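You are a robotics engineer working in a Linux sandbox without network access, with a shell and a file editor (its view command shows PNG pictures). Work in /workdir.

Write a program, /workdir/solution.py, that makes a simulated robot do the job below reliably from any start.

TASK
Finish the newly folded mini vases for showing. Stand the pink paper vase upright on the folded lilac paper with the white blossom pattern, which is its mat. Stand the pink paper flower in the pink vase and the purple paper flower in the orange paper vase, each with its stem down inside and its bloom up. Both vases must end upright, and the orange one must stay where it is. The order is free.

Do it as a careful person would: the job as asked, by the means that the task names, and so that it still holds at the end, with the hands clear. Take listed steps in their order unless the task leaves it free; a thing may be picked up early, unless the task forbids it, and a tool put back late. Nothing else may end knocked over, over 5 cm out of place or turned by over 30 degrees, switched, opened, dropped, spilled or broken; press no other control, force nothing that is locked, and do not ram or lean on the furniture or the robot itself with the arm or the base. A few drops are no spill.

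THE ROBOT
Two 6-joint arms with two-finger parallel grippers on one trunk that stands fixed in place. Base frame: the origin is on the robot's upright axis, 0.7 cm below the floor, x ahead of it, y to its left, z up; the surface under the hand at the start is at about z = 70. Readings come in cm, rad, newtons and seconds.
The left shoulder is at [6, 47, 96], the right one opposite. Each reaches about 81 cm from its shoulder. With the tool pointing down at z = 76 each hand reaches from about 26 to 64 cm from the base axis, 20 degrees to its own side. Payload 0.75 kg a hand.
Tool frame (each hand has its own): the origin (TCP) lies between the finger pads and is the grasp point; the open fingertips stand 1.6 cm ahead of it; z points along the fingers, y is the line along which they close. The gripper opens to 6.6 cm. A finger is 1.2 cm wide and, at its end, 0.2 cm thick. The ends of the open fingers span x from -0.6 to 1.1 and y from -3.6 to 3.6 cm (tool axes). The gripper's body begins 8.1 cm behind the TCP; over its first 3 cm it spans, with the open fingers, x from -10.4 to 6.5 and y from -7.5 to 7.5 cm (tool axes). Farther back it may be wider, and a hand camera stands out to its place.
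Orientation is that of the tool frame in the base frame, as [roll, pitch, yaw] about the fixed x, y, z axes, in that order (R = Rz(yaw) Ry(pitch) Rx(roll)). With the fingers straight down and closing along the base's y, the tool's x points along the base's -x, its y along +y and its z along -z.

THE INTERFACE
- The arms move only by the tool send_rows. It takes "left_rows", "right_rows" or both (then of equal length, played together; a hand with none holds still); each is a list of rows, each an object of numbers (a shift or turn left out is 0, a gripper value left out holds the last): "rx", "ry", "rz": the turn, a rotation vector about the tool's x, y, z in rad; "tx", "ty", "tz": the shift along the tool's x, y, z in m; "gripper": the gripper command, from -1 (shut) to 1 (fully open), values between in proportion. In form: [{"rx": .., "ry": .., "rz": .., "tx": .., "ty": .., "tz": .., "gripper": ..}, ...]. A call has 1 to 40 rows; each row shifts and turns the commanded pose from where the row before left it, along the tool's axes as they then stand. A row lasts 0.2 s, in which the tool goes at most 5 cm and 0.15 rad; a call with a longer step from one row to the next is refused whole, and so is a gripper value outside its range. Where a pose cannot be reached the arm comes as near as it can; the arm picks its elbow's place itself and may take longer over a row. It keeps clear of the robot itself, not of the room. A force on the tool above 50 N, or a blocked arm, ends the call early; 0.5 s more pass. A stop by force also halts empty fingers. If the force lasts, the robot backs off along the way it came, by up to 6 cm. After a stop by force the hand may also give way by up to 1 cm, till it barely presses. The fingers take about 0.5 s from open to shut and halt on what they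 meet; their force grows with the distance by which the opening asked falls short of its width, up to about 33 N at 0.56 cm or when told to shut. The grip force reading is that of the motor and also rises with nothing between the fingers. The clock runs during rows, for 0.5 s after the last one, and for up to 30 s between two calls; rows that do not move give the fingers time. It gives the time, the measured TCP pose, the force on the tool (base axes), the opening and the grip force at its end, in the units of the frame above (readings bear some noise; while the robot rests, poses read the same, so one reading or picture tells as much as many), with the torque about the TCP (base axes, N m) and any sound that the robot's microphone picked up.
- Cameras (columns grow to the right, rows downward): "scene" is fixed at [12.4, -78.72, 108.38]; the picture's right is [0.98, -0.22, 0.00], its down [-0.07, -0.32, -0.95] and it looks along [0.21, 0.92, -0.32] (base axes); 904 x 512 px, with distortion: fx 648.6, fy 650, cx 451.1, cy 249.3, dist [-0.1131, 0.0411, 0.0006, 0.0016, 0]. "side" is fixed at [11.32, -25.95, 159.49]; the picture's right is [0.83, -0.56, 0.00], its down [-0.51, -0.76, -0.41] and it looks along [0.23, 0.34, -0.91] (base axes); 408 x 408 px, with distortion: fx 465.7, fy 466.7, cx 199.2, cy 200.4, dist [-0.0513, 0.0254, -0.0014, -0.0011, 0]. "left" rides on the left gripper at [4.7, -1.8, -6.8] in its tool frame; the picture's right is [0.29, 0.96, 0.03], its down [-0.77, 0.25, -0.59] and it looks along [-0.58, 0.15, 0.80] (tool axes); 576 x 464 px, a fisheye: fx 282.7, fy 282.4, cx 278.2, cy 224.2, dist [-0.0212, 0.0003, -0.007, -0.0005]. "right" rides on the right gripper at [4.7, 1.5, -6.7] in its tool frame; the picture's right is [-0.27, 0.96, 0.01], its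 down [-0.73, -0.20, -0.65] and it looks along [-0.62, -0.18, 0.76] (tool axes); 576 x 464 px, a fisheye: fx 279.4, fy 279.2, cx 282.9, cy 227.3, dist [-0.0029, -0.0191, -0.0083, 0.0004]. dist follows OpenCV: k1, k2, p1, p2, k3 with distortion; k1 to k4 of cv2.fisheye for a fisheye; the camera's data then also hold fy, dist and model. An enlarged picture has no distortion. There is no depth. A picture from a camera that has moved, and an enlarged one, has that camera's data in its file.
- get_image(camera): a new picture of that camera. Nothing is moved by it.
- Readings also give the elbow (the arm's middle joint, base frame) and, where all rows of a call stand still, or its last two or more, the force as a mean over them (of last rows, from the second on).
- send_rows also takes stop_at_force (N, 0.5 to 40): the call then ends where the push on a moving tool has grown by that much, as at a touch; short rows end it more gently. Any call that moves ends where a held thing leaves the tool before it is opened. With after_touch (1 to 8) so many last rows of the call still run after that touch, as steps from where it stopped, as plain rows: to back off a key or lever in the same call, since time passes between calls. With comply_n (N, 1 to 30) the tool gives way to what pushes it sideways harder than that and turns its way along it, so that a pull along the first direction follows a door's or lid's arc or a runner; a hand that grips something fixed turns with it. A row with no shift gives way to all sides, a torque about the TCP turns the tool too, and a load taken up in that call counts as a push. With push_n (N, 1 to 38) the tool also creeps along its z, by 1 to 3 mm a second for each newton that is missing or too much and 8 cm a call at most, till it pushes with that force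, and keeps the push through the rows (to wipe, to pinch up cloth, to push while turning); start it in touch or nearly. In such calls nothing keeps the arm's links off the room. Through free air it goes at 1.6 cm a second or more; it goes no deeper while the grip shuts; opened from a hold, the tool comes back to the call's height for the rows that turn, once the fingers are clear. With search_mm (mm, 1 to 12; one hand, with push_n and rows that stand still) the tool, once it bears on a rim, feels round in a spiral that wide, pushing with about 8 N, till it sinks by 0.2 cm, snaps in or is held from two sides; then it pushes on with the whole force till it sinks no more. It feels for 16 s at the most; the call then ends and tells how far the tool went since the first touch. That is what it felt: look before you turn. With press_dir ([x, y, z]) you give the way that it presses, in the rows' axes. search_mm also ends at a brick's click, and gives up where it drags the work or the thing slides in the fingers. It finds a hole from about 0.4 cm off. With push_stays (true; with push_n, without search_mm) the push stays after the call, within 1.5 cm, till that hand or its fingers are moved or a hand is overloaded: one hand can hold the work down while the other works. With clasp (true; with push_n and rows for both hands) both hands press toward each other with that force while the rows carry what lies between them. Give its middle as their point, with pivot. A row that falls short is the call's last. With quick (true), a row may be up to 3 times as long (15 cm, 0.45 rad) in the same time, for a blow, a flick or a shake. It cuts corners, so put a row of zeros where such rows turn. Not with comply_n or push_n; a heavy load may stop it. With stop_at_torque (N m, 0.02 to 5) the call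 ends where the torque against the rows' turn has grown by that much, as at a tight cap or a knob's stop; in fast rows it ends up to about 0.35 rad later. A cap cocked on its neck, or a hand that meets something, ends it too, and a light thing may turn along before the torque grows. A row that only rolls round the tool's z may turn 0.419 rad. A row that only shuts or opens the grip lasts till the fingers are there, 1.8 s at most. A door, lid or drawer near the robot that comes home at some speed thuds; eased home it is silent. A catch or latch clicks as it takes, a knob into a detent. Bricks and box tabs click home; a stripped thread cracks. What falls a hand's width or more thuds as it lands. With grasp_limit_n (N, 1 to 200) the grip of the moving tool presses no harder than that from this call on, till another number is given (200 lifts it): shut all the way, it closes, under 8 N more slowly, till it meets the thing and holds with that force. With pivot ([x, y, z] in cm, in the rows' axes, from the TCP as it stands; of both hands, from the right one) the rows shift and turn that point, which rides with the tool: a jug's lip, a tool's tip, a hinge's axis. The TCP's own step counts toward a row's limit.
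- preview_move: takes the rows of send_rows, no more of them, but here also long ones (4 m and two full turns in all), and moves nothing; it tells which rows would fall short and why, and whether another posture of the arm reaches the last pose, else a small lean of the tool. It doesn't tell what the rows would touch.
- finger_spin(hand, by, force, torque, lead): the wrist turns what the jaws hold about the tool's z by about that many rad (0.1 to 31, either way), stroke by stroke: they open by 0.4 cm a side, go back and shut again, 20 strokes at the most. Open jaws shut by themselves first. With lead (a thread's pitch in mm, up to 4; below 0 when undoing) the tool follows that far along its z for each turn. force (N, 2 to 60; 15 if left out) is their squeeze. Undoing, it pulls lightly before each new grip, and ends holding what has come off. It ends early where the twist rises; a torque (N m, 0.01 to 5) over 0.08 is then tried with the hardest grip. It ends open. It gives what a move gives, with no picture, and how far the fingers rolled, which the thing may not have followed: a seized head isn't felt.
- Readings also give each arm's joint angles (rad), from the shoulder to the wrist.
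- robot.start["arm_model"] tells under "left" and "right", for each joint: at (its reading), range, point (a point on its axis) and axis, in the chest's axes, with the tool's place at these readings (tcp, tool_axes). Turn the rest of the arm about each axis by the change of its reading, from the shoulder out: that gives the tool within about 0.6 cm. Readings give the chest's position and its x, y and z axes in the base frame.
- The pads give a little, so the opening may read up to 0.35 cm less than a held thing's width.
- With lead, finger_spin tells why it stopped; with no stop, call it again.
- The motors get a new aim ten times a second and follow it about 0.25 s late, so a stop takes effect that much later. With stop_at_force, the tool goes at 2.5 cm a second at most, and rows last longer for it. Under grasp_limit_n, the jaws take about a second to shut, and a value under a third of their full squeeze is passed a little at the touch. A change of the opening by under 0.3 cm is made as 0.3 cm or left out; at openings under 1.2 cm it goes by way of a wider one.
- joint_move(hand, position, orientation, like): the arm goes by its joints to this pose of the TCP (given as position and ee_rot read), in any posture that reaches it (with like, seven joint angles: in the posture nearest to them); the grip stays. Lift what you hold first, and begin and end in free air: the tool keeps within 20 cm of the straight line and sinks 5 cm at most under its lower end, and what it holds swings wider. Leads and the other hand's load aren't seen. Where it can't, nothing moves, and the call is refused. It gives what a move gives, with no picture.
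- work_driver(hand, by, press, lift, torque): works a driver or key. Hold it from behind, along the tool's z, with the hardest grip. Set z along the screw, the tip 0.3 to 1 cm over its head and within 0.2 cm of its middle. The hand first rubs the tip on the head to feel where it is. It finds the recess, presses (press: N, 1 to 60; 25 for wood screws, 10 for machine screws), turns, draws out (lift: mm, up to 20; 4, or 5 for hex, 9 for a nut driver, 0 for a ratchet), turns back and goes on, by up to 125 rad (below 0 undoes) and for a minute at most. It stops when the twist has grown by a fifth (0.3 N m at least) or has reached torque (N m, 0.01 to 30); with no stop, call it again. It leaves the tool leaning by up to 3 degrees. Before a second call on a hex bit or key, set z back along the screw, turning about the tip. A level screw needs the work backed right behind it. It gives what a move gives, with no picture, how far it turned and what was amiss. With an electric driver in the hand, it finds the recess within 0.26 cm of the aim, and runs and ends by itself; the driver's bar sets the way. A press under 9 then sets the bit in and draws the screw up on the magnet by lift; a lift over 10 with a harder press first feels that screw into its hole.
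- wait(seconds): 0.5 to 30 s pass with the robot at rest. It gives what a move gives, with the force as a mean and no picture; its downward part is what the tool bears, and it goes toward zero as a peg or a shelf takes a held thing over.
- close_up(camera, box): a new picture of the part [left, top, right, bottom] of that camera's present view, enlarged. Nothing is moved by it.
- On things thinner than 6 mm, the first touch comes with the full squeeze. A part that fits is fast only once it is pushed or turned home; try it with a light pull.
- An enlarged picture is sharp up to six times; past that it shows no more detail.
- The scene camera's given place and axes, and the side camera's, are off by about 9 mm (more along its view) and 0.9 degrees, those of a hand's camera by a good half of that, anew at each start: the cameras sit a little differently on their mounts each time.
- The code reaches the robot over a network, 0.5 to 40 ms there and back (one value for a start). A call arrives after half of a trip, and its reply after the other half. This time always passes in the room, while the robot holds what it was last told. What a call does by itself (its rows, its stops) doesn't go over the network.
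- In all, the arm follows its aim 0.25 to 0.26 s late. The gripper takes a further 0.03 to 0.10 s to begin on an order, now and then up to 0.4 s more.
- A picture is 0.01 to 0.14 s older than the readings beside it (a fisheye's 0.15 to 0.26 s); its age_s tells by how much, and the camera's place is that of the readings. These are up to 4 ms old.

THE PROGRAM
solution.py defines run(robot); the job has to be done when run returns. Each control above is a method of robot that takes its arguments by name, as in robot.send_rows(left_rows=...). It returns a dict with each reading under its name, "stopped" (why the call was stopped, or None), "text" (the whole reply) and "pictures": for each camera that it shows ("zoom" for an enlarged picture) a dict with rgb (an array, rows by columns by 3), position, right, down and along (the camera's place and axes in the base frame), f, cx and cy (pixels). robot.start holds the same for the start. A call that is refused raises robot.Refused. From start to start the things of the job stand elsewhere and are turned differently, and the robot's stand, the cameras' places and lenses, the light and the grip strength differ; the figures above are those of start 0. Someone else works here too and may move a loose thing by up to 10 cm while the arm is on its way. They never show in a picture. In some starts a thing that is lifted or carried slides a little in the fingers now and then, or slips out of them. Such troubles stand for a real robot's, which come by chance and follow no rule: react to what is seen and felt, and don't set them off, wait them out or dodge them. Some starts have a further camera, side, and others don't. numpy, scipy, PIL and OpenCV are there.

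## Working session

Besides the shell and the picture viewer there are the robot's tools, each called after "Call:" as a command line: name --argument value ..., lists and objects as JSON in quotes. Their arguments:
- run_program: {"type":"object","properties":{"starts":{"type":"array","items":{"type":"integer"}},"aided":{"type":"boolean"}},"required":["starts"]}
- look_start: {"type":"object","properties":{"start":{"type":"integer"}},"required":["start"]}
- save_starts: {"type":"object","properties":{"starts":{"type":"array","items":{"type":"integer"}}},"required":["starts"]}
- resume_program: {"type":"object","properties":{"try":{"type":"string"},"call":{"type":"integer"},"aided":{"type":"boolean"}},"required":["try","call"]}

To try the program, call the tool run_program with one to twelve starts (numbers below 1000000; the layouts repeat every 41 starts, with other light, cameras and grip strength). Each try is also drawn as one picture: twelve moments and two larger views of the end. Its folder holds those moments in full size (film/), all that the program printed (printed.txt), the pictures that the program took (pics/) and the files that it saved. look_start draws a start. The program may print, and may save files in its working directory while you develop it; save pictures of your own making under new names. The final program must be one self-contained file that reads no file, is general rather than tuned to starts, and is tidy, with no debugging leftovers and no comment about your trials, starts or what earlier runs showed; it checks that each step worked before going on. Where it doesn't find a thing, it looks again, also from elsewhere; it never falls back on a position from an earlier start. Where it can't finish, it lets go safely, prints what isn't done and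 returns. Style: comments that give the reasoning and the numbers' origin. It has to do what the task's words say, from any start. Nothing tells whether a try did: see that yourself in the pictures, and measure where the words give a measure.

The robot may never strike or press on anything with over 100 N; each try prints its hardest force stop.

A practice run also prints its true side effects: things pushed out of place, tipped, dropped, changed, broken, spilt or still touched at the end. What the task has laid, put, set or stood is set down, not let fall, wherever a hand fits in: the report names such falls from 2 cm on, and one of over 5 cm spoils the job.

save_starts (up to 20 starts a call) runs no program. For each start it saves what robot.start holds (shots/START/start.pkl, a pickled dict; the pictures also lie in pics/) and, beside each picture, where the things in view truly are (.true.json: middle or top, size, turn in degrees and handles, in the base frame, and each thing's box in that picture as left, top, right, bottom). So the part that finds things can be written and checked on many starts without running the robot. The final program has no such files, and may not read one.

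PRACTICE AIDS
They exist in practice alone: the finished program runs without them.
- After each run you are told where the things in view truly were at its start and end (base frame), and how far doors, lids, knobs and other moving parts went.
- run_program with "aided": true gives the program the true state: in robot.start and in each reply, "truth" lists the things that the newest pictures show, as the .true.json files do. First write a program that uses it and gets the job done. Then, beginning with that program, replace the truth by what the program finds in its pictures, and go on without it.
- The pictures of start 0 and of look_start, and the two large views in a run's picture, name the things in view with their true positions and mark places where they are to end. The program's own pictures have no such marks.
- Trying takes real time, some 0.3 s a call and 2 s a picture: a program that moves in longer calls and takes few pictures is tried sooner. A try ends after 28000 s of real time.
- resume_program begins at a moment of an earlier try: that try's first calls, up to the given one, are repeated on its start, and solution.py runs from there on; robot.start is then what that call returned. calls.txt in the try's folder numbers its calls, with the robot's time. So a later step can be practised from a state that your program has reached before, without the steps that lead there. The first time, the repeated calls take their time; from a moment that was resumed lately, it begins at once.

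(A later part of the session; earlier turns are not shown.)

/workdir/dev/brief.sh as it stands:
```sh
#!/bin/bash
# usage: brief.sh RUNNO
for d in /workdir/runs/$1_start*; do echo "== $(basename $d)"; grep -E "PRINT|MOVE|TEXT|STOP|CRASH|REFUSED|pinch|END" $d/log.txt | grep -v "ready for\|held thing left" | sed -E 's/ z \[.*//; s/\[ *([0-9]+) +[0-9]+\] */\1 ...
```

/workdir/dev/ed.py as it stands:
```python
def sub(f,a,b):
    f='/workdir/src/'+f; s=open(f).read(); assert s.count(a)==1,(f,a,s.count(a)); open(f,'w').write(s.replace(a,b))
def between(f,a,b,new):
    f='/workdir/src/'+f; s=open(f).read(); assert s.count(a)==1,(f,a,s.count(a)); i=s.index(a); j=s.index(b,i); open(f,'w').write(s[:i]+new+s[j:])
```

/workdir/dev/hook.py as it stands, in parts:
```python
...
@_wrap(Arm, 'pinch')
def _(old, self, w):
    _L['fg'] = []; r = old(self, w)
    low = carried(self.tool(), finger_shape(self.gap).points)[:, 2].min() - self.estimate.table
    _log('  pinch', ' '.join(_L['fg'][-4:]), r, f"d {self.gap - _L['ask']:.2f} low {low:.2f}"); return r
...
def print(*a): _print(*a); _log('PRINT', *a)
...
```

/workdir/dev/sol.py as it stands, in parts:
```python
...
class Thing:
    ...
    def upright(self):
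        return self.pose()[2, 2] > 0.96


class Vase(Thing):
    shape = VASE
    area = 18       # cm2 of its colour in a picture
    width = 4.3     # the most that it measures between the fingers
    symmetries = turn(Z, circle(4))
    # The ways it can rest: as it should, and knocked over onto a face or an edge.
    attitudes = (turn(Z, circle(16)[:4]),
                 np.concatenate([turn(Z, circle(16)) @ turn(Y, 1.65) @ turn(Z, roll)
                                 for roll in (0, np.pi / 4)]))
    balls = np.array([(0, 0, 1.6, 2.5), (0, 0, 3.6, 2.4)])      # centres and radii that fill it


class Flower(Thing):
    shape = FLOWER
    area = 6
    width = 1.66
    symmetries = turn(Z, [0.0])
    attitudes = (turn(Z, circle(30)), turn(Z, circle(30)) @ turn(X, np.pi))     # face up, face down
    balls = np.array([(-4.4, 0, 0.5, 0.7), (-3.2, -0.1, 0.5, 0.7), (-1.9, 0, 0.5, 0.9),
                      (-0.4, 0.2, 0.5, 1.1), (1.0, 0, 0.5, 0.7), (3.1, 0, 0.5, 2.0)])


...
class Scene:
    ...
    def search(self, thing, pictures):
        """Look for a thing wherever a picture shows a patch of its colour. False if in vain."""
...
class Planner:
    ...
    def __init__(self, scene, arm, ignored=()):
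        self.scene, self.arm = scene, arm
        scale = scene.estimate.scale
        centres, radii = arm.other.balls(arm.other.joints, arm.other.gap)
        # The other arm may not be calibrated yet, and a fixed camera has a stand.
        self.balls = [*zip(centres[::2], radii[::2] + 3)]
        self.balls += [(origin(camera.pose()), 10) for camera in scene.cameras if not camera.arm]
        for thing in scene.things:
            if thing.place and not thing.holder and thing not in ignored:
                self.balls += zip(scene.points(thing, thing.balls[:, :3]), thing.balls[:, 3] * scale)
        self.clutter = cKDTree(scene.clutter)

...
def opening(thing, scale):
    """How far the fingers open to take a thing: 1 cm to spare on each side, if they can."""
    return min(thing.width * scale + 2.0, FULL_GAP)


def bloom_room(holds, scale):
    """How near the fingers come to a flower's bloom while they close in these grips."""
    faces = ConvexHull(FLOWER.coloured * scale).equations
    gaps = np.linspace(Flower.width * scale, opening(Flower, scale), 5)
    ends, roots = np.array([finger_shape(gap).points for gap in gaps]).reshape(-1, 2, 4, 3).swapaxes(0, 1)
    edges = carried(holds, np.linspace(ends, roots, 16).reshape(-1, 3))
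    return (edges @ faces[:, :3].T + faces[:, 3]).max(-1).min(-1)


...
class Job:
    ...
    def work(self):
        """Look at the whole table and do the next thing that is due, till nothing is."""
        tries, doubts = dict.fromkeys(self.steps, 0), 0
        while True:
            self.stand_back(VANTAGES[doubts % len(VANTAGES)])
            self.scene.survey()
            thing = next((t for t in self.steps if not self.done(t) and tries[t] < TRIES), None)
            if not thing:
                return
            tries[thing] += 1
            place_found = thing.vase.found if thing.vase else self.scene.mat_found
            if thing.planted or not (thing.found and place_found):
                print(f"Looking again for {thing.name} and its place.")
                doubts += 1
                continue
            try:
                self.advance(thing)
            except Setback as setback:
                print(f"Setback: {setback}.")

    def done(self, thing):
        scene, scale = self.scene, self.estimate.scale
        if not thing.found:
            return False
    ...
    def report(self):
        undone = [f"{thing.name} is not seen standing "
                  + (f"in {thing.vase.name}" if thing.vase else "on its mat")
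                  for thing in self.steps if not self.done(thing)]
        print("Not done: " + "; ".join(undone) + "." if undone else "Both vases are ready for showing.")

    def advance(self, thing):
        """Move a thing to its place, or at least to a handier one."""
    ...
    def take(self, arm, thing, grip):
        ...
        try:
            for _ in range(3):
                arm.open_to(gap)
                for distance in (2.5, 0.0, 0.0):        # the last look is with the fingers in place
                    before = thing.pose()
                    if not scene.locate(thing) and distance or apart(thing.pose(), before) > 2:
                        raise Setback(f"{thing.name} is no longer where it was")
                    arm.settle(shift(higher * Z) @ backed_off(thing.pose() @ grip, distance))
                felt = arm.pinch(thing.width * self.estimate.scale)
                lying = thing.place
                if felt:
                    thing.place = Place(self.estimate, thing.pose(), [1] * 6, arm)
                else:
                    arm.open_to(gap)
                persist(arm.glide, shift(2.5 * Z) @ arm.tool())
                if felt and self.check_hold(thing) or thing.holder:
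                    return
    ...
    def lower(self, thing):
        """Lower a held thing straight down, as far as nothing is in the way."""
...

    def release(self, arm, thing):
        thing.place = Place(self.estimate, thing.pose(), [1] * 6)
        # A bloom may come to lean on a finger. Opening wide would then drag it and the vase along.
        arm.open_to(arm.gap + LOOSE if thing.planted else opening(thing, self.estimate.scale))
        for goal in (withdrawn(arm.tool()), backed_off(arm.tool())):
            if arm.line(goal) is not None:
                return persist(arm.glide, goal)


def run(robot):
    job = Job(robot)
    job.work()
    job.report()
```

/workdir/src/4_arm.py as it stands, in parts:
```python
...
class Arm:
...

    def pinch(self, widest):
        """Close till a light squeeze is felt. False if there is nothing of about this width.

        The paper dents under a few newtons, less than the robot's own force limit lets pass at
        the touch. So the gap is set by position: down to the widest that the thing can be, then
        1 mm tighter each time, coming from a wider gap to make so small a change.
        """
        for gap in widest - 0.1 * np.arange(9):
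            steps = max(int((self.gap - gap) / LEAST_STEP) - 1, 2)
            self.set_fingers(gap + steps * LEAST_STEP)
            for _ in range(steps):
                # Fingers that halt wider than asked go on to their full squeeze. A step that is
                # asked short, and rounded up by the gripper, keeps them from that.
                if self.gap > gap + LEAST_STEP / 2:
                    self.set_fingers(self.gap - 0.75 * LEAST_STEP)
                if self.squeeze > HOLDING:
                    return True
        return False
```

```bash
cd /workdir && PYTHONPATH=dev python - <<'E'
from ed import *
sub('4_arm.py', '''    def pinch(self, widest):
        """Close till a light squeeze is felt. False if there is nothing of about this width.
''', '''    def pinch(self, narrowest, widest):
        """Close till a light squeeze is felt. False if there is nothing of such a width.
''')
sub('4_arm.py', "for gap in widest - 0.1 * np.arange(9):", "for gap in np.arange(widest, narrowest, -0.1):")
sub('5_scene.py', "    width = 4.3     # the most that it measures between the fingers\n", "    widths = np.array([3.2, 4.3])       # the least and the most that it measures between the fingers\n")
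sub('5_scene.py', "    width = 1.66\n", "    widths = np.array([1.2, 1.66])\n")
sub('6_plan.py', "thing.width * scale + 2.0", "thing.widths[1] * scale + 2.0")
sub('6_plan.py', "Flower.width * scale", "Flower.widths[1] * scale")
sub('6_plan.py', '''            if thing.place and not thing.holder and thing not in ignored:
''', '''            # A thing that is out of sight is taken to be where it last rested.
            there = thing.found or thing.place and thing.upright()
            if there and not thing.holder and thing not in ignored:
''')
sub('7_job.py', "arm.pinch(thing.width * self.estimate.scale)", "arm.pinch(*thing.widths * self.estimate.scale)")
sub('7_job.py', '''            try:
                self.advance(thing)
            except Setback as setback:
                print(f"Setback: {setback}.")

    def done''', '''            try:
                self.advance(thing)
                doubts = 0
            except Setback as setback:
                print(f"Setback: {setback}.")

    def done''')
between('7_job.py', "def run(robot):", "    job.report()", '''def run(robot):
    job = Job(robot)
    try:
        job.work()
    except (robot.Refused, np.linalg.LinAlgError) as trouble:
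        print(f"Cannot go on: {trouble}")
        job.let_go()
''')
sub('7_job.py', '''    def release(self, arm, thing):''', '''    def let_go(self):
        for thing in self.steps:
            if thing.holder:
                self.lower(thing)
                self.release(thing.holder, thing)

    def release(self, arm, thing):''')
E
sed -i 's/^def _(old, self, w):/def _(old, self, *w):/; s/_L\[.fg.\] = \[\]; r = old(self, w)/_L["fg"] = []; r = old(self, *w)/' dev/hook.py && grep -n -A2 "'pinch')" dev/hook.py && dev/mk.sh dev/hook.py && python dev/plan0.py 1 && awk 'length>105' dev/sol.py | wc -l; awk 'length>100' dev/sol.py | wc -l
```

```text
89:@_wrap(Arm, 'pinch')
90-def _(old, self, *w):
91-    _L["fg"] = []; r = old(self, *w)
1590 dev/sol.py
1 mat 1.4 | r 0.5 | r 0.2 a28 | l 0.1 a28 |
11
34
```

Call:
run_program --starts '[147,135,144,150,143,154,140,148,125,163,159,138]' --aided true

```text
start 147: the program ran to its end; ended at 348 s after 371 calls; force stops 0; side effects: none; picture: runs/045_start147/film.png
truly, at the start (base frame, cm): pink paper vase middle [54.0, -28.8, 81.4], turned -109.0 degrees; lilac blossom paper middle [67.8, -16.5, 78.7], its own corners [[72.3, -9.1, 78.6], [70.7, -24.7, 78.6], [70.7, -24.7, 78.6], [72.3, -9.1, 78.6]], 51% lying open; purple paper flower middle [54.4, -1.6, 79.1], turned 61.0 degrees; orange paper vase top [69.4, 14.3, 78.8], turned -63.0 degrees; pink paper flower middle [48.7, -25.9, 79.1], turned 68.0 degrees; pink paper vase top [54.0, -28.8, 78.8], turned -109.0 degrees; bone folder middle [58.3, -40.5, 78.9], turned -12.0 degrees; wooden plaque middle [47.9, -61.3, 78.8], turned -112.0 degrees; eraser middle [66.0, -58.7, 79.1], turned -96.0 degrees; orange paper vase middle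 [69.4, 14.3, 81.4], turned -63.0 degrees; yellow paper cube figure middle [80.8, -36.8, 79.9], turned -88.0 degrees; black felt pen cap middle [74.7, -57.9, 79.2], turned -90.0 degrees; red paper cube figure middle [82.8, -29.3, 80.0], turned -126.0 degrees
truly, at the end (base frame, cm): pink paper vase middle [67.6, -16.6, 81.5], turned -7.0 degrees; lilac blossom paper middle [67.8, -16.5, 78.7], its own corners [[72.3, -9.1, 78.6], [70.7, -24.7, 78.6], [70.7, -24.7, 78.6], [72.3, -9.1, 78.6]], 51% lying open; purple paper flower middle [69.6, 14.2, 83.5], turned -24.0 degrees; orange paper vase top [69.1, 14.5, 78.8], turned -63.0 degrees; pink paper flower middle [68.0, -16.0, 83.5], turned 42.0 degrees; pink paper vase top [67.5, -16.6, 78.9], turned -7.0 degrees; bone folder middle [58.3, -40.5, 78.9], turned -12.0 degrees
Setback: the purple flower is no longer where it was.
Both vases are ready for showing.

start 135: the program ran to its end; ended at 418 s after 438 calls; force stops 0; side effects: none; picture: runs/045_start135/film.png
truly, at the start (base frame, cm): pink paper vase middle [28.2, -0.1, 74.9], turned -130.0 degrees; lilac blossom paper middle [54.4, -4.8, 72.5], its own corners [[58.4, 2.2, 72.3], [57.4, -12.4, 72.3], [57.4, -12.4, 72.4], [58.4, 2.2, 72.4]], 51% lying open; purple paper flower middle [25.8, 16.2, 72.8], turned -175.0 degrees; orange paper vase top [52.2, 22.0, 72.5], turned -162.0 degrees; pink paper flower middle [46.6, -14.8, 72.8], turned 86.0 degrees; pink paper vase top [28.2, -0.1, 72.5], turned -130.0 degrees; orange paper vase middle [52.2, 22.0, 74.9], turned -162.0 degrees; cotton swab middle [58.4, 15.3, 76.6], turned -47.0 degrees; cotton swab middle [58.2, 15.8, 76.2], turned -72.0 degrees; cotton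 swab middle [58.4, 16.6, 76.2], turned -164.0 degrees; cotton swab middle [58.5, 15.5, 76.3], turned 0.0 degrees; cotton swab middle [58.5, 15.7, 76.2], turned -116.0 degrees; cotton swab middle [58.5, 16.4, 76.2], turned -45.0 degrees; cotton swab middle [58.8, 16.0, 76.3], turned -132.0 degrees; cotton swab middle [58.7, 15.2, 76.1], turned -155.0 degrees; cotton swab middle [59.2, 16.1, 76.3], turned -76.0 degrees
truly, at the end (base frame, cm): pink paper vase middle [53.7, -4.8, 75.0], turned 155.0 degrees; lilac blossom paper middle [54.3, -4.9, 72.4], its own corners [[58.3, 2.1, 72.3], [57.2, -12.4, 72.3], [57.2, -12.4, 72.4], [58.3, 2.1, 72.4]], 52% lying open; purple paper flower middle [52.6, 22.2, 77.2], turned 29.0 degrees; orange paper vase top [52.2, 22.0, 72.5], turned -162.0 degrees; pink paper flower middle [54.6, -4.8, 76.8], turned 7.0 degrees; pink paper vase top [53.6, -4.8, 72.6], turned 155.0 degrees; bone folder middle [43.9, -30.4, 72.6], turned -27.0 degrees; wooden plaque middle [37.9, -45.7, 72.5], turned -88.0 degrees; orange paper vase middle [52.2, 22.0, 74.9], turned -162.0 degrees; red origami paper middle [52.1, 40.2, 72.4], its own corners [[44.8, 47.4, 72.3], [44.8, 32.9, 72.7], [59.4, 32.9, 72.3], [59.4, 47.4, 72.7]], 100% lying open
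truly, parts that move: ink pad lid turns from 0 (shut) to 120 (open) degrees: -0 at the start, -0 to -0 on the way, -0 at the end
Setback: the pink flower is no longer where it was.
Both vases are ready for showing.

start 144: the program ran to its end; ended at 368 s after 392 calls; force stops 0; side effects: none; picture: runs/045_start144/film.png
truly, at the start (base frame, cm): pink paper vase middle [38.2, 4.2, 72.8], turned -101.0 degrees; lilac blossom paper middle [49.7, 7.6, 70.2], its own corners [[52.6, 14.9, 70.0], [53.6, 0.8, 70.0], [53.6, 0.8, 70.1], [52.6, 14.9, 70.1]], 51% lying open; purple paper flower middle [24.3, 15.7, 70.6], turned -96.0 degrees; orange paper vase top [32.6, 14.6, 70.2], turned -158.0 degrees; pink paper flower middle [48.9, -6.8, 70.6], turned 40.0 degrees; pink paper vase top [38.2, 4.2, 70.2], turned -101.0 degrees; orange paper vase middle [32.6, 14.6, 72.8], turned -158.0 degrees; bone folder middle [41.2, -20.0, 70.3], turned 144.0 degrees; cotton swab middle [58.0, 22.8, 73.4], turned -149.0 degrees; cotton swab middle [58.3, 22.0, 73.4], turned -101.0 degrees; cotton swab middle [58.2, 22.6, 73.4], turned -30.0 degrees; cotton swab middle [58.7, 23.0, 73.4], turned -35.0 degrees; cotton swab middle [58.8, 22.0, 73.4], turned -69.0 degrees; cotton swab middle [59.2, 22.2, 73.5], turned -85.0 degrees; cotton swab middle [58.9, 22.2, 73.1], turned -100.0 degrees; red paper vase middle [58.7, 22.1, 72.0], turned -91.0 degrees
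truly, at the end (base frame, cm): pink paper vase middle [49.6, 7.5, 72.9], turned -133.0 degrees; lilac blossom paper middle [49.7, 7.6, 70.1], its own corners [[52.6, 14.9, 70.0], [53.6, 0.8, 70.0], [53.6, 0.8, 70.1], [52.6, 14.9, 70.1]], 51% lying open; purple paper flower middle [32.9, 14.0, 75.0], turned -69.0 degrees; orange paper vase top [32.6, 14.5, 70.2], turned -158.0 degrees; pink paper flower middle [50.4, 7.3, 74.8], turned -9.0 degrees; pink paper vase top [49.5, 7.5, 70.3], turned -133.0 degrees; red origami paper middle [41.4, 50.6, 70.0], its own corners [[33.4, 56.6, 70.0], [35.4, 42.6, 70.3], [49.4, 44.6, 70.0], [47.4, 58.6, 70.3]], 100% lying open; green origami paper middle [40.5, 70.0, 70.0], its own corners [[33.6, 77.2, 70.4], [33.3, 63.0, 70.0], [47.5, 62.8, 70.4], [47.7, 76.9, 70.0]], 100% lying open; bone folder middle [41.2, -20.0, 70.3], turned 144.0 degrees; wooden plaque middle [41.8, -34.5, 70.2], turned -102.0 degrees; yellow origami paper middle [58.8, 52.8, 70.0], its own corners [[52.0, 60.1, 70.4], [51.5, 45.9, 70.0], [65.6, 45.5, 70.4], [66.1, 59.6, 70.0]], 100% lying open
truly, parts that move: ink pad lid turns from 0 (shut) to 120 (open) degrees: -0 at the start, -0 to -0 on the way, -0 at the end
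Both vases are ready for showing.

start 150: the program ran to its end; ended at 297 s after 319 calls; force stops 0; side effects: none; picture: runs/045_start150/film.png
truly, at the start (base frame, cm): pink paper vase middle [30.5, -8.3, 72.6], turned 150.0 degrees; lilac blossom paper middle [49.8, -4.4, 70.3], its own corners [[52.8, 2.8, 70.1], [53.7, -11.3, 70.1], [53.6, -11.3, 70.2], [52.8, 2.8, 70.2]], 51% lying open; purple paper flower middle [22.5, 4.4, 70.6], turned -26.0 degrees; orange paper vase top [49.9, 5.0, 70.3], turned 90.0 degrees; pink paper flower middle [50.1, -19.3, 70.6], turned 14.0 degrees; pink paper vase top [30.5, -8.3, 70.3], turned 150.0 degrees; orange paper vase middle [49.9, 5.0, 72.6], turned 90.0 degrees; cotton swab middle [58.1, 11.4, 74.4], turned -30.0 degrees; cotton swab middle [57.9, 11.7, 74.0], turned -55.0 degrees; cotton swab middle [57.8, 12.6, 73.9], turned -147.0 degrees; cotton swab middle [58.0, 12.4, 73.9], turned -28.0 degrees; cotton swab middle [58.1, 11.7, 74.0], turned -99.0 degrees; cotton swab middle [58.5, 11.4, 73.9], turned -139.0 degrees; cotton swab middle [58.7, 11.3, 74.0], turned -86.0 degrees; cotton swab middle [58.7, 11.8, 73.9], turned -67.0 degrees; cotton swab middle [58.9, 12.1, 74.0], turned -127.0 degrees
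truly, at the end (base frame, cm): pink paper vase middle [49.8, -4.1, 72.7], turned 67.0 degrees; lilac blossom paper middle [49.9, -4.5, 70.2], its own corners [[52.9, 2.8, 70.1], [53.6, -11.4, 70.1], [53.6, -11.4, 70.2], [52.9, 2.8, 70.2]], 51% lying open; purple paper flower middle [50.5, 4.7, 74.5], turned -40.0 degrees; orange paper vase top [49.9, 5.0, 70.3], turned 90.0 degrees; pink paper flower middle [49.8, -3.3, 74.5], turned 99.0 degrees; pink paper vase top [49.8, -4.1, 70.4], turned 67.0 degrees; bone folder middle [45.1, -29.4, 70.4], turned -28.0 degrees; red origami paper middle [42.1, 38.7, 70.2], its own corners [[34.2, 44.9, 70.1], [36.0, 30.8, 70.5], [50.0, 32.6, 70.1], [48.2, 46.6, 70.5]], 100% lying open; wooden plaque middle [41.4, -47.9, 70.3], turned -38.0 degrees
Both vases are ready for showing.

start 143: the program ran to its end; ended at 321 s after 357 calls; force stops 0; side effects: none; picture: runs/045_start143/film.png
truly, at the start (base frame, cm): pink paper vase middle [51.9, -29.6, 82.2], turned 162.0 degrees; lilac blossom paper middle [65.2, -16.7, 79.4], its own corners [[69.0, -8.9, 79.2], [69.0, -24.6, 79.2], [69.0, -24.6, 79.3], [69.0, -8.9, 79.3]], 51% lying open; purple paper flower middle [35.4, 11.4, 79.8], turned 17.0 degrees; orange paper vase top [64.4, 7.2, 79.4], turned 26.0 degrees; pink paper flower middle [66.5, -33.1, 79.8], turned 66.0 degrees; pink paper vase top [51.9, -29.6, 79.4], turned 162.0 degrees; orange paper vase middle [64.4, 7.2, 82.2], turned 26.0 degrees; cotton swab middle [72.3, -0.1, 83.5], turned -67.0 degrees; cotton swab middle [72.3, 0.4, 83.1], turned -93.0 degrees; cotton swab middle [72.5, 0.2, 83.1], turned -136.0 degrees; bone folder middle [57.0, -47.3, 79.6], turned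 -14.0 degrees; cotton swab middle [72.6, -0.3, 83.0], turned -176.0 degrees; cotton swab middle [72.7, -0.5, 83.1], turned -123.0 degrees; cotton swab middle [72.8, 1.2, 83.1], turned 176.0 degrees; cotton swab middle [72.8, 0.9, 83.1], turned -66.0 degrees; cotton swab middle [73.4, 0.3, 83.2], turned -96.0 degrees
truly, at the end (base frame, cm): pink paper vase middle [64.7, -16.4, 82.3], turned -120.0 degrees; lilac blossom paper middle [65.2, -16.7, 79.3], its own corners [[69.0, -8.9, 79.2], [68.9, -24.6, 79.2], [68.9, -24.6, 79.3], [69.0, -8.9, 79.3]], 51% lying open; purple paper flower middle [64.5, 7.3, 84.6], turned -4.0 degrees; orange paper vase top [63.8, 7.4, 79.4], turned 23.0 degrees; pink paper flower middle [65.4, -16.3, 84.7], turned 7.0 degrees; pink paper vase top [64.6, -16.4, 79.5], turned -120.0 degrees; red origami paper middle [59.4, 31.6, 79.2], its own corners [[51.0, 38.9, 79.2], [52.1, 23.2, 79.6], [67.8, 24.3, 79.2], [66.7, 40.0, 79.6]], 100% lying open; bone folder middle [57.0, -47.3, 79.6], turned -14.0 degrees
Setback: the pink flower is no longer where it was.
Both vases are ready for showing.

start 154: the program ran to its end; ended at 325 s after 355 calls; force stops 0; side effects: none; picture: runs/045_start154/film.png
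truly, at the start (base frame, cm): pink paper vase middle [53.5, 48.9, 79.8], turned -146.0 degrees; lilac blossom paper middle [69.2, 37.3, 77.1], its own corners [[71.9, 45.5, 77.0], [73.8, 30.0, 77.0], [73.8, 30.0, 77.0], [71.9, 45.5, 77.0]], 51% lying open; purple paper flower middle [39.1, 56.1, 77.5], turned 178.0 degrees; orange paper vase top [57.3, 61.4, 77.2], turned -141.0 degrees; pink paper flower middle [56.1, 20.2, 77.5], turned -79.0 degrees; pink paper vase top [53.5, 48.9, 77.2], turned -146.0 degrees; wooden plaque middle [61.8, -10.6, 77.2], turned -23.0 degrees; bone folder middle [64.0, 3.4, 77.3], turned -136.0 degrees; orange paper vase middle [57.3, 61.4, 79.8], turned -141.0 degrees
truly, at the end (base frame, cm): pink paper vase middle [67.3, 36.9, 79.9], turned 148.0 degrees; lilac blossom paper middle [69.3, 37.5, 77.1], its own corners [[72.1, 45.7, 77.0], [73.9, 30.2, 77.0], [73.9, 30.2, 77.1], [72.1, 45.7, 77.1]], 54% lying open; purple paper flower middle [57.5, 60.7, 81.9], turned -97.0 degrees; orange paper vase top [57.6, 61.3, 77.2], turned -136.0 degrees; pink paper flower middle [67.8, 36.2, 82.0], turned -14.0 degrees; pink paper vase top [67.2, 36.9, 77.3], turned 148.0 degrees; orange paper vase middle [57.6, 61.3, 79.8], turned -136.0 degrees
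truly, parts that move: ink pad lid turns from 0 (shut) to 120 (open) degrees: -0 at the start, -0 to -0 on the way, -0 at the end
Setback: the purple flower is no longer where it was.
Both vases are ready for showing.

start 140: the program ran to its end; ended at 400 s after 407 calls; force stops 0; side effects: none; picture: runs/045_start140/film.png
truly, at the start (base frame, cm): pink paper vase middle [46.0, 8.0, 83.5], turned -35.0 degrees; lilac blossom paper middle [66.8, 15.0, 80.8], its own corners [[70.1, 23.2, 80.7], [71.1, 7.3, 80.7], [71.1, 7.3, 80.7], [70.1, 23.2, 80.7]], 51% lying open; purple paper flower middle [30.9, 29.8, 81.2], turned 174.0 degrees; orange paper vase top [37.9, 18.6, 80.8], turned -164.0 degrees; pink paper flower middle [41.2, -17.3, 81.2], turned 103.0 degrees; pink paper vase top [46.0, 8.0, 80.8], turned -35.0 degrees; orange paper vase middle [37.9, 18.6, 83.5], turned -164.0 degrees; bone folder middle [62.0, -12.5, 81.0], turned 14.0 degrees; wooden plaque middle [55.4, -27.7, 80.9], turned -85.0 degrees; cotton swab middle [63.4, 31.0, 85.1], turned -61.0 degrees; cotton swab middle [63.3, 31.5, 84.7], turned -87.0 degrees; cotton swab middle [63.5, 31.2, 84.7], turned -14.0 degrees; cotton swab middle [63.5, 31.4, 84.7], turned -130.0 degrees; cotton swab middle [63.8, 30.7, 84.7], turned -117.0 degrees; cotton swab middle [63.7, 30.9, 84.6], turned -170.0 degrees; cotton swab middle [63.9, 31.7, 84.7], turned -146.0 degrees
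truly, at the end (base frame, cm): pink paper vase middle [66.1, 15.8, 83.6], turned -75.0 degrees; lilac blossom paper middle [66.8, 15.0, 80.7], its own corners [[70.1, 23.2, 80.7], [71.1, 7.3, 80.7], [71.1, 7.3, 80.7], [70.1, 23.2, 80.7]], 51% lying open; purple paper flower middle [38.3, 18.8, 86.0], turned 26.0 degrees; orange paper vase top [37.9, 18.6, 80.8], turned -164.0 degrees; pink paper flower middle [66.6, 15.5, 85.9], turned -33.0 degrees; pink paper vase top [66.0, 15.8, 81.0], turned -75.0 degrees; orange paper vase middle [37.9, 18.6, 83.5], turned -164.0 degrees; red origami paper middle [57.8, 63.5, 80.7], its own corners [[48.8, 70.4, 80.7], [51.0, 54.6, 81.0], [66.8, 56.7, 80.7], [64.7, 72.5, 81.0]], 100% lying open; cotton swab middle [63.3, 31.5, 84.7], turned -87.0 degrees; cotton swab middle [63.7, 32.4, 84.6], turned -178.0 degrees; cotton swab middle [63.4, 31.0, 85.1], turned -61.0 degrees; cotton swab middle [63.8, 32.1, 84.6], turned -59.0 degrees; cotton swab middle [63.5, 31.4, 84.7], turned -130.0 degrees; cotton swab middle [63.5, 31.2, 84.7], turned -14.0 degrees; cotton swab middle [63.9, 31.7, 84.7], turned -146.0 degrees; cotton swab middle [64.1, 31.4, 84.7], turned -143.0 degrees
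Both vases are ready for showing.

start 148: the program ran to its end; ended at 294 s after 313 calls; force stops 0; side effects: none; picture: runs/045_start148/film.png
truly, at the start (base frame, cm): pink paper vase middle [24.4, -84.4, 79.2], turned -37.0 degrees; lilac blossom paper middle [31.2, -105.5, 76.6], its own corners [[39.1, -108.7, 76.4], [23.7, -109.7, 76.4], [23.7, -109.7, 76.5], [39.1, -108.7, 76.5]], 51% lying open; purple paper flower middle [39.7, -72.5, 77.0], turned 14.0 degrees; orange paper vase top [38.6, -92.7, 76.6], turned -60.0 degrees; pink paper flower middle [10.2, -84.4, 77.0], turned -104.0 degrees; pink paper vase top [24.4, -84.4, 76.6], turned -37.0 degrees
truly, at the end (base frame, cm): pink paper vase middle [31.5, -105.4, 79.3], turned 105.0 degrees; lilac blossom paper middle [31.1, -105.5, 76.5], its own corners [[39.1, -108.7, 76.4], [23.7, -109.7, 76.4], [23.7, -109.7, 76.5], [39.1, -108.7, 76.5]], 51% lying open; purple paper flower middle [39.0, -93.4, 81.5], turned -103.0 degrees; orange paper vase top [39.0, -92.9, 76.6], turned -59.0 degrees; pink paper flower middle [32.1, -105.6, 81.5], turned -27.0 degrees; pink paper vase top [31.5, -105.3, 76.7], turned 105.0 degrees; orange paper vase middle [39.0, -92.9, 79.2], turned -59.0 degrees; bone folder middle [5.3, -103.5, 76.8], turned -46.0 degrees
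truly, parts that move: ink pad lid turns from 0 (shut) to 120 (open) degrees: -0 at the start, -0 to -0 on the way, -0 at the end
Both vases are ready for showing.

start 125: the program ran to its end; ended at 274 s after 308 calls; force stops 0; side effects: none; picture: runs/045_start125/film.png
truly, at the start (base frame, cm): pink paper vase middle [46.0, -8.8, 82.1], turned 65.0 degrees; lilac blossom paper middle [69.2, -15.7, 79.2], its own corners [[73.5, -8.1, 79.0], [72.4, -23.8, 79.0], [72.4, -23.8, 79.0], [73.5, -8.1, 79.0]], 51% lying open; purple paper flower middle [37.8, 3.7, 79.6], turned 51.0 degrees; orange paper vase top [52.1, 23.7, 79.2], turned -10.0 degrees; pink paper flower middle [50.0, -26.0, 79.6], turned -10.0 degrees; pink paper vase top [46.0, -8.8, 79.2], turned 65.0 degrees; orange paper vase middle [52.1, 23.7, 82.1], turned -10.0 degrees; cotton swab middle [73.6, 12.7, 82.9], turned -145.0 degrees; cotton swab middle [73.7, 11.8, 83.0], turned -54.0 degrees; cotton swab middle [74.0, 11.4, 83.4], turned -29.0 degrees; cotton swab middle [73.9, 11.9, 83.0], turned -98.0 degrees; cotton swab middle [74.3, 11.5, 82.9], turned -137.0 degrees; cotton swab middle [74.4, 12.2, 83.0], turned -111.0 degrees; cotton swab middle [74.6, 12.1, 82.6], turned -97.0 degrees; cotton swab middle [74.7, 11.8, 82.7], turned -71.0 degrees
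truly, at the end (base frame, cm): pink paper vase middle [68.6, -15.3, 82.3], turned -6.0 degrees; lilac blossom paper middle [69.2, -15.7, 79.1], its own corners [[73.5, -8.1, 79.0], [72.4, -23.8, 79.0], [72.4, -23.8, 79.1], [73.5, -8.1, 79.1]], 51% lying open; purple paper flower middle [51.7, 24.6, 84.3], turned 113.0 degrees; orange paper vase top [52.0, 23.7, 79.2], turned -11.0 degrees; pink paper flower middle [69.5, -14.9, 84.4], turned 26.0 degrees; pink paper vase top [68.5, -15.3, 79.4], turned -6.0 degrees; orange paper vase middle [52.0, 23.7, 82.1], turned -11.0 degrees
Both vases are ready for showing.

start 163: the program ran to its end; ended at 266 s after 289 calls; force stops 0; side effects: none; picture: runs/045_start163/film.png
truly, at the start (base frame, cm): pink paper vase middle [40.5, -21.7, 72.4], turned 46.0 degrees; lilac blossom paper middle [32.0, -36.7, 69.9], its own corners [[39.3, -34.3, 69.7], [29.3, -43.8, 69.7], [29.3, -43.8, 69.8], [39.3, -34.3, 69.8]], 51% lying open; purple paper flower middle [23.9, -4.6, 70.3], turned 60.0 degrees; orange paper vase top [31.8, -13.7, 69.9], turned 123.0 degrees; pink paper flower middle [28.4, -25.7, 70.3], turned 4.0 degrees; pink paper vase top [40.5, -21.7, 69.9], turned 46.0 degrees; orange paper vase middle [31.8, -13.7, 72.4], turned 123.0 degrees; cotton swab middle [51.8, -20.3, 73.3], turned 176.0 degrees; cotton swab middle [51.4, -21.1, 73.3], turned -93.0 degrees; cotton swab middle [51.3, -21.5, 73.7], turned -67.0 degrees; cotton swab middle [51.8, -20.6, 73.3], turned -65.0 degrees; cotton swab middle [51.5, -21.2, 73.3], turned -136.0 degrees; cotton swab middle [51.5, -21.4, 73.4], turned -20.0 degrees; cotton swab middle [51.9, -21.0, 73.4], turned -152.0 degrees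; cotton swab middle [52.5, -20.6, 73.3], turned -70.0 degrees; cotton swab middle [52.3, -21.1, 73.4], turned -96.0 degrees
truly, at the end (base frame, cm): pink paper vase middle [31.8, -36.4, 72.5], turned 101.0 degrees; lilac blossom paper middle [32.0, -36.6, 69.8], its own corners [[39.3, -34.3, 69.7], [29.2, -43.8, 69.7], [29.2, -43.8, 69.8], [39.3, -34.3, 69.8]], 51% lying open; purple paper flower middle [31.1, -13.5, 74.3], turned 163.0 degrees; orange paper vase top [31.8, -13.7, 69.9], turned 123.0 degrees; pink paper flower middle [32.4, -36.9, 74.4], turned -40.0 degrees; pink paper vase top [31.8, -36.4, 70.0], turned 101.0 degrees
Both vases are ready for showing.

start 159: the program ran to its end; ended at 303 s after 321 calls; force stops 0; side effects: none; picture: runs/045_start159/film.png
truly, at the start (base frame, cm): pink paper vase middle [27.0, 0.2, 73.8], turned -28.0 degrees; lilac blossom paper middle [49.5, 4.8, 71.1], its own corners [[52.9, 12.0, 71.0], [52.9, -2.3, 71.0], [52.8, -2.3, 71.0], [52.9, 12.0, 71.0]], 51% lying open; purple paper flower middle [36.6, 2.8, 71.6], turned 129.0 degrees; orange paper vase top [36.9, 12.9, 71.2], turned -50.0 degrees; pink paper flower middle [30.3, -11.6, 71.6], turned -119.0 degrees; pink paper vase top [27.0, 0.2, 71.2], turned -28.0 degrees; bone folder middle [47.2, -22.6, 71.2], turned -147.0 degrees; wooden plaque middle [39.5, -32.6, 71.2], turned -88.0 degrees; eraser middle [51.8, -31.1, 71.5], turned -58.0 degrees; cotton swab middle [52.3, 18.3, 74.4], turned -115.0 degrees; cotton swab middle [52.6, 18.2, 74.4], turned 4.0 degrees; cotton swab middle [53.2, 17.5, 74.8], turned 2.0 degrees; cotton swab middle [53.2, 18.9, 74.4], turned -17.0 degrees; cotton swab middle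 [52.8, 17.6, 74.4], turned -23.0 degrees; cotton swab middle [53.2, 18.2, 74.4], turned -80.0 degrees; beige paper flower middle [58.7, 18.1, 76.2], turned -97.0 degrees
truly, at the end (base frame, cm): pink paper vase middle [47.8, 4.1, 73.9], turned 47.0 degrees; lilac blossom paper middle [49.5, 4.8, 71.0], its own corners [[53.0, 11.9, 71.0], [52.8, -2.4, 71.0], [52.8, -2.4, 71.1], [53.0, 11.9, 71.1]], 51% lying open; purple paper flower middle [36.6, 12.2, 75.9], turned -106.0 degrees; orange paper vase top [36.9, 13.0, 71.2], turned -50.0 degrees; pink paper flower middle [48.0, 5.0, 75.9], turned 79.0 degrees; pink paper vase top [47.7, 4.1, 71.3], turned 47.0 degrees; red origami paper middle [44.2, 48.6, 71.0], its own corners [[36.6, 55.2, 71.0], [37.6, 41.0, 71.3], [51.8, 42.0, 71.0], [50.9, 56.2, 71.3]], 100% lying open; wooden plaque middle [39.5, -32.6, 71.2], turned -88.0 degrees; orange paper vase middle [36.9, 13.0, 73.8], turned -50.0 degrees; bone folder middle [47.2, -22.6, 71.2], turned -147.0 degrees; cotton swab middle [52.3, 18.3, 74.4], turned -115.0 degrees
truly, parts that move: ink pad lid turns from 0 (shut) to 120 (open) degrees: -0 at the start, -0 to -0 on the way, -0 at the end
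Both vases are ready for showing.

start 138: the program ran to its end; ended at 430 s after 449 calls; force stops 0; side effects: none; picture: runs/045_start138/film.png
truly, at the start (base frame, cm): pink paper vase middle [55.3, -31.1, 84.7], turned 136.0 degrees; lilac blossom paper middle [70.5, -43.9, 81.6], its own corners [[75.3, -36.4, 81.5], [73.3, -52.4, 81.5], [73.3, -52.4, 81.5], [75.3, -36.4, 81.5]], 51% lying open; purple paper flower middle [46.6, -24.3, 82.1], turned -79.0 degrees; orange paper vase top [68.2, -14.3, 81.7], turned -100.0 degrees; pink paper flower middle [70.0, -59.7, 82.1], turned -60.0 degrees; pink paper vase top [55.3, -31.1, 81.7], turned 136.0 degrees; bone folder middle [60.0, -69.2, 81.8], turned -35.0 degrees
truly, at the end (base frame, cm): pink paper vase middle [70.1, -43.6, 84.8], turned 67.0 degrees; lilac blossom paper middle [70.5, -43.9, 81.5], its own corners [[75.3, -36.4, 81.5], [73.3, -52.4, 81.5], [73.3, -52.4, 81.5], [75.3, -36.4, 81.5]], 51% lying open; purple paper flower middle [68.7, -13.7, 87.1], turned 44.0 degrees; orange paper vase top [68.2, -14.3, 81.7], turned -100.0 degrees; pink paper flower middle [70.8, -43.1, 87.1], turned 26.0 degrees; pink paper vase top [70.0, -43.6, 81.8], turned 67.0 degrees
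Setback: the purple flower is no longer where it was.
Both vases are ready for showing.
```

```bash
cd /workdir && dev/brief.sh 045
```

```text
== 045_start125
25 pink vase right 1.0|75 p 3.72:1.0 low 1.49|120 pink flower right 0.5|150 p 1.58:1.4 low 0.22|185 REL v2/0.1 f103/z-0.7 y-0.3>0.2 q14|208 purple flower left 2.0|242 p 1.58:2.0 low 0.24|285 REL v0/0.1 f103/z-0.8 y-0.3>0.7 q-15|308 END real 406 cpu 50|
== 045_start135
21 pink vase right 0.4|59 p 4.03:1.2 low 0.70|104 pink flower right 1.0|137 Setback: the pink flower is no longer where it was.|160 pink flower left 1.6|197 p 1.58:1.5 low 0.10|239 REL v3/0.6 f103/z-0.6 y-0.2>0.3 q0|262 purple flower left OnTable 4.0|297 p 1.56:2.2 low 0.14|337 purple flower left 0.0|379 p 1.55:2.7 low 0.37|415 REL v0/0.0 f70/z-0.1 y-0.4>0.1 q-0|438 END real 567 cpu 71|
== 045_start138
24 pink vase right 0.6|72 p 4.03:1.0 low 1.13|116 pink flower right OnTable 4.5|152 p 1.59:1.1 low 0.07|191 pink flower right 0.0|228 p 1.58:1.1 low 0.32|271 REL v1/0.1 f80/z-0.8 y-0.2>0.7 q-0|294 purple flower right 9.6|321 Setback: the purple flower is no longer where it was.|344 purple flower right 8.6|382 p 1.58:1.6 low 0.22|426 REL v0/0.1 f75/z-0.7 y-0.3>-0.0 q-30|449 END real 570 cpu 71|
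== 045_start140
24 pink vase left 0.2|67 p 3.86:2.4 low 0.81|109 pink flower right OnTable 3.2|149 p 1.61:1.0 low 0.10|187 pink flower left 0.2|232 p 1.57:1.9 low 0.24|272 REL v2/0.7 f70/z-0.4 y-0.1>-0.3 q-14|295 purple flower left 0.1|333 p 1.61:1.2 low 0.27|384 REL v0/0.0 f69/z0.0 y-0.3>0.1 q-0|407 END real 533 cpu 59|
== 045_start143
24 pink vase right 0.1|61 p 4.01:1.1 low 0.82|103 pink flower right OnTable 4.5|133 Setback: the pink flower is no longer where it was.|156 pink flower right 1.4|192 p 1.60:1.1 low 0.29|231 REL v2/0.2 f72/z-0.4 y-0.3>-0.6 q-0|254 purple flower left 2.8|285 p 1.57:1.7 low 0.17|334 REL v0/0.3 f72/z-0.5 y0.0>0.1 q-42|357 END real 489 cpu 61|
== 045_start144
24 pink vase left 0.5|65 p 4.12:1.1 low 0.31|111 pink flower right OnTable 4.5|153 p 1.60:1.0 low 0.01|196 pink flower left 0.3|230 p 1.55:3.8 low 0.27|274 REL v1/0.0 f104/z-0.7 y-0.2>0.6 q-14|297 purple flower left 11.2|324 p 1.57:1.5 low 0.24|369 REL v0/0.1 f84/z-0.6 y-0.5>0.1 q-0|392 END real 532 cpu 56|
== 045_start147
25 pink vase right 1.0|63 p 4.01:1.1 low 1.01|110 pink flower right 0.4|141 p 1.58:1.0 low 0.17|190 REL v2/0.1 f78/z-0.6 y-0.1>0.5 q19|213 purple flower right OnTable 7.3|241 Setback: the purple flower is no longer where it was.|264 purple flower left 8.7|302 p 1.57:1.0 low 0.34|348 REL v0/0.2 f72/z-0.5 y-0.6>-0.4 q-14|371 END real 505 cpu 62|
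== 045_start148
22 pink vase right 0.0|62 p 4.10:1.3 low 0.82|107 pink flower right 0.7|142 p 1.60:1.8 low 0.23|182 REL v2/0.0 f61/z0.1 y-0.3>0.1 q-45|205 purple flower right 0.8|247 p 1.59:1.6 low 0.19|290 REL v0/0.4 f63/z0.1 y-0.2>-0.1 q-15|313 END real 420 cpu 49|
== 045_start150
25 pink vase right 0.2|67 p 4.09:1.1 low 0.81|115 pink flower right 9.1|151 p 1.54:2.3 low 0.26|189 REL v1/0.3 f102/z-0.6 y-0.4>0.7 q-29|212 purple flower left 0.6|255 p 1.53:3.6 low 0.23|295 REL v0/0.0 f82/z-0.6 y-0.3>0.5 q16|319 END real 419 cpu 50|
== 045_start154
22 pink vase left 0.0|62 p 4.00:1.0 low 0.85|104 pink flower left 2.2|144 p 1.57:1.5 low 0.36|187 REL v2/0.5 f92/z-0.4 y0.1>-0.4 q3|210 purple flower left 1.2|228 Setback: the purple flower is no longer where it was.|251 purple flower left 4.2|281 p 1.57:1.6 low 0.29|332 REL v0/0.2 f72/z-0.5 y-0.3>-0.6 q16|355 END real 519 cpu 58|
== 045_start159
25 pink vase left 0.6|62 p 4.08:1.7 low 0.37|107 pink flower right 1.3|141 p 1.60:1.6 low 0.26|186 REL v2/0.5 f103/z-0.7 y-0.3>0.5 q2|209 purple flower left 0.8|248 p 1.57:3.3 low 0.22|298 REL v0/0.0 f103/z-0.8 y-0.4>0.2 q15|321 END real 437 cpu 49|
== 045_start163
23 pink vase right 0.1|56 p 4.14:1.3 low 0.86|96 pink flower right 0.0|126 p 1.60:1.0 low 0.24|160 REL v2/0.1 f94/z-0.6 y-0.1>0.5 q-0|183 purple flower right 6.6|228 p 1.59:3.3 low 0.25|265 REL v0/0.0 f96/z-0.7 y-0.2>0.3 q16|289 END real 397 cpu 48|
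```

```bash
cd /workdir; python - <<'E'
import re,glob
for f in sorted(glob.glob('runs/04[035]_*/log.txt')):
    out=[];ref=None;held=False;k=0
    for l in open(f):
        m=re.search(r'note pink vase (held )?True.*TRUE off (\[[^]]*\])',l)
        if m: ref=eval(m[2]); held=bool(m[1])
        m=re.search(r'mat (True|False) \(\[[^]]*\], np.float64\((\S+)\), \(.TRUE off., (\[[^]]*\])',l)
        if m and ref:
            o=eval(m[3]); out.append(f"{'H' if held else ''}{'' if m[1]=='True' else 'X'}({o[0]-ref[0]:.1f},{o[1]-ref[1]:.1f}){float(m[2]):.0f}")
    print(f[5:-8].replace('_start',' '),' '.join(out[:4]))
E
```

```text
040 31 (-1.0,0.4)16 H(-1.3,1.6)19 H(-1.5,2.3)20 (-0.9,0.0)16
040 32 (-0.4,0.1)15 H(-0.1,0.0)15 H(-0.3,0.1)15 (-0.3,0.0)15
040 33 (-0.6,0.3)15 H(-0.6,0.2)16 H(-0.6,-0.2)16 (-0.4,0.1)16
040 34 (-0.4,0.6)15 H(-0.2,0.2)15 H(-0.3,0.3)15 (-0.5,0.2)15
040 35 (-0.1,-0.2)17 H(-0.2,0.1)17 H(-0.5,0.0)17 (-0.2,0.0)17
040 36 (-0.1,0.2)15 H(-0.3,0.2)15 H(-0.2,0.2)15 (-0.3,0.1)15
040 37 (-0.6,0.3)15 H(-0.4,0.2)15 H(-0.4,0.3)15 (-0.5,0.2)15
040 38 (-0.1,0.8)14 H(-0.4,0.5)14 H(-0.3,0.2)15 (-0.2,0.2)15
040 39 (-0.1,0.5)17 H(-0.2,0.2)16 H(-0.2,0.3)16 (-0.3,0.3)17
040 40 (0.0,0.5)15 H(-0.3,0.4)15 H(0.0,0.4)15 (0.0,0.5)15
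040 43 (-0.3,0.4)16 H(-0.5,0.3)16 H(-0.2,0.3)16 (-0.3,0.1)17
040 65 (-0.4,0.2)17 H(-0.5,-0.2)18 H(-1.0,-1.0)19 (-0.4,0.1)17
043 103 (-0.6,0.6)15 H(-0.3,0.2)15 H(-0.4,0.3)15 (-0.2,0.0)15
043 65 (-0.1,0.1)17 H(-0.7,-0.9)19 H(-1.2,-1.0)19 (-0.2,0.0)17
043 82 (-0.5,0.3)15 H(-0.2,0.0)15 H(-0.1,0.0)15 (-0.3,0.2)15
043 83 (-0.6,0.3)15 H(-0.4,0.3)16 H(-0.4,0.3)16 (-0.1,0.2)16
043 85 (-0.7,0.6)17 H(-0.4,0.6)17 H(-0.4,0.3)17 (-0.5,0.2)18
043 87 (-0.6,0.6)15 H(-0.4,0.0)15 H(-0.2,-0.2)15 (-0.3,0.2)15
043 89 (-0.4,0.3)15 H(-0.4,-0.1)16 H(-0.2,0.1)15 (-0.4,0.3)15
043 91 (-0.8,0.4)14 H(0.2,1.7)14 H(-0.3,0.4)14 H(-0.3,0.1)15
043 92 (-0.2,0.1)17 H(-0.1,0.6)16 H(0.0,0.3)16 (-0.6,0.4)17
043 94 (-0.9,0.0)16 H(-0.4,-0.1)16 H(-0.5,-0.4)16 (-0.3,0.0)16
043 95 (0.0,0.2)14 H(-0.3,0.6)15 H(-0.4,0.5)16 (-0.4,0.0)15
043 96 (0.0,0.0)15 H(0.0,0.1)15 H(0.0,0.1)15 (-0.1,0.2)15
045 125 (-0.1,0.1)17 H(-0.6,0.4)16 (-0.6,0.2)17 (-0.5,0.2)17
045 135 (-0.9,0.5)15 H(-0.1,0.3)15 (-0.4,0.1)16 (-0.4,0.1)16
045 138 (-0.6,0.0)17 H(-0.4,0.3)17 (-0.9,0.3)17 (-0.5,0.4)16
045 140 (-0.6,0.6)16 H(-0.4,0.4)17 (-0.5,0.0)17 (-0.3,0.0)17
045 143 (-0.8,0.4)16 H(-0.3,0.6)16 (-0.2,0.1)16 (-0.3,0.1)16
045 144 (-0.3,-0.3)15 H(-0.1,-0.0)15 (-0.2,0.1)15 (-0.3,0.1)15
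045 147 (-0.6,0.0)16 H(-0.2,0.1)16 (-0.4,0.0)16 (-0.3,0.3)16
045 148 (0.6,0.8)16 H(0.3,0.4)16 (0.4,0.3)16 (0.4,0.4)16
045 150 (-0.7,0.6)15 H(-0.3,0.2)15 (-0.4,0.3)15 (-0.4,0.3)15
045 154 (-0.6,0.2)16 H(-0.4,-0.1)16 (-0.6,-0.2)16 (-0.4,-0.1)16
045 159 (-1.1,0.2)16 H(1.1,2.9)20 (-0.4,0.1)16 (-0.3,0.5)16
045 163 (0.0,0.4)15 H(-0.3,0.3)15 (-0.3,0.2)15 (-0.4,0.2)15
```

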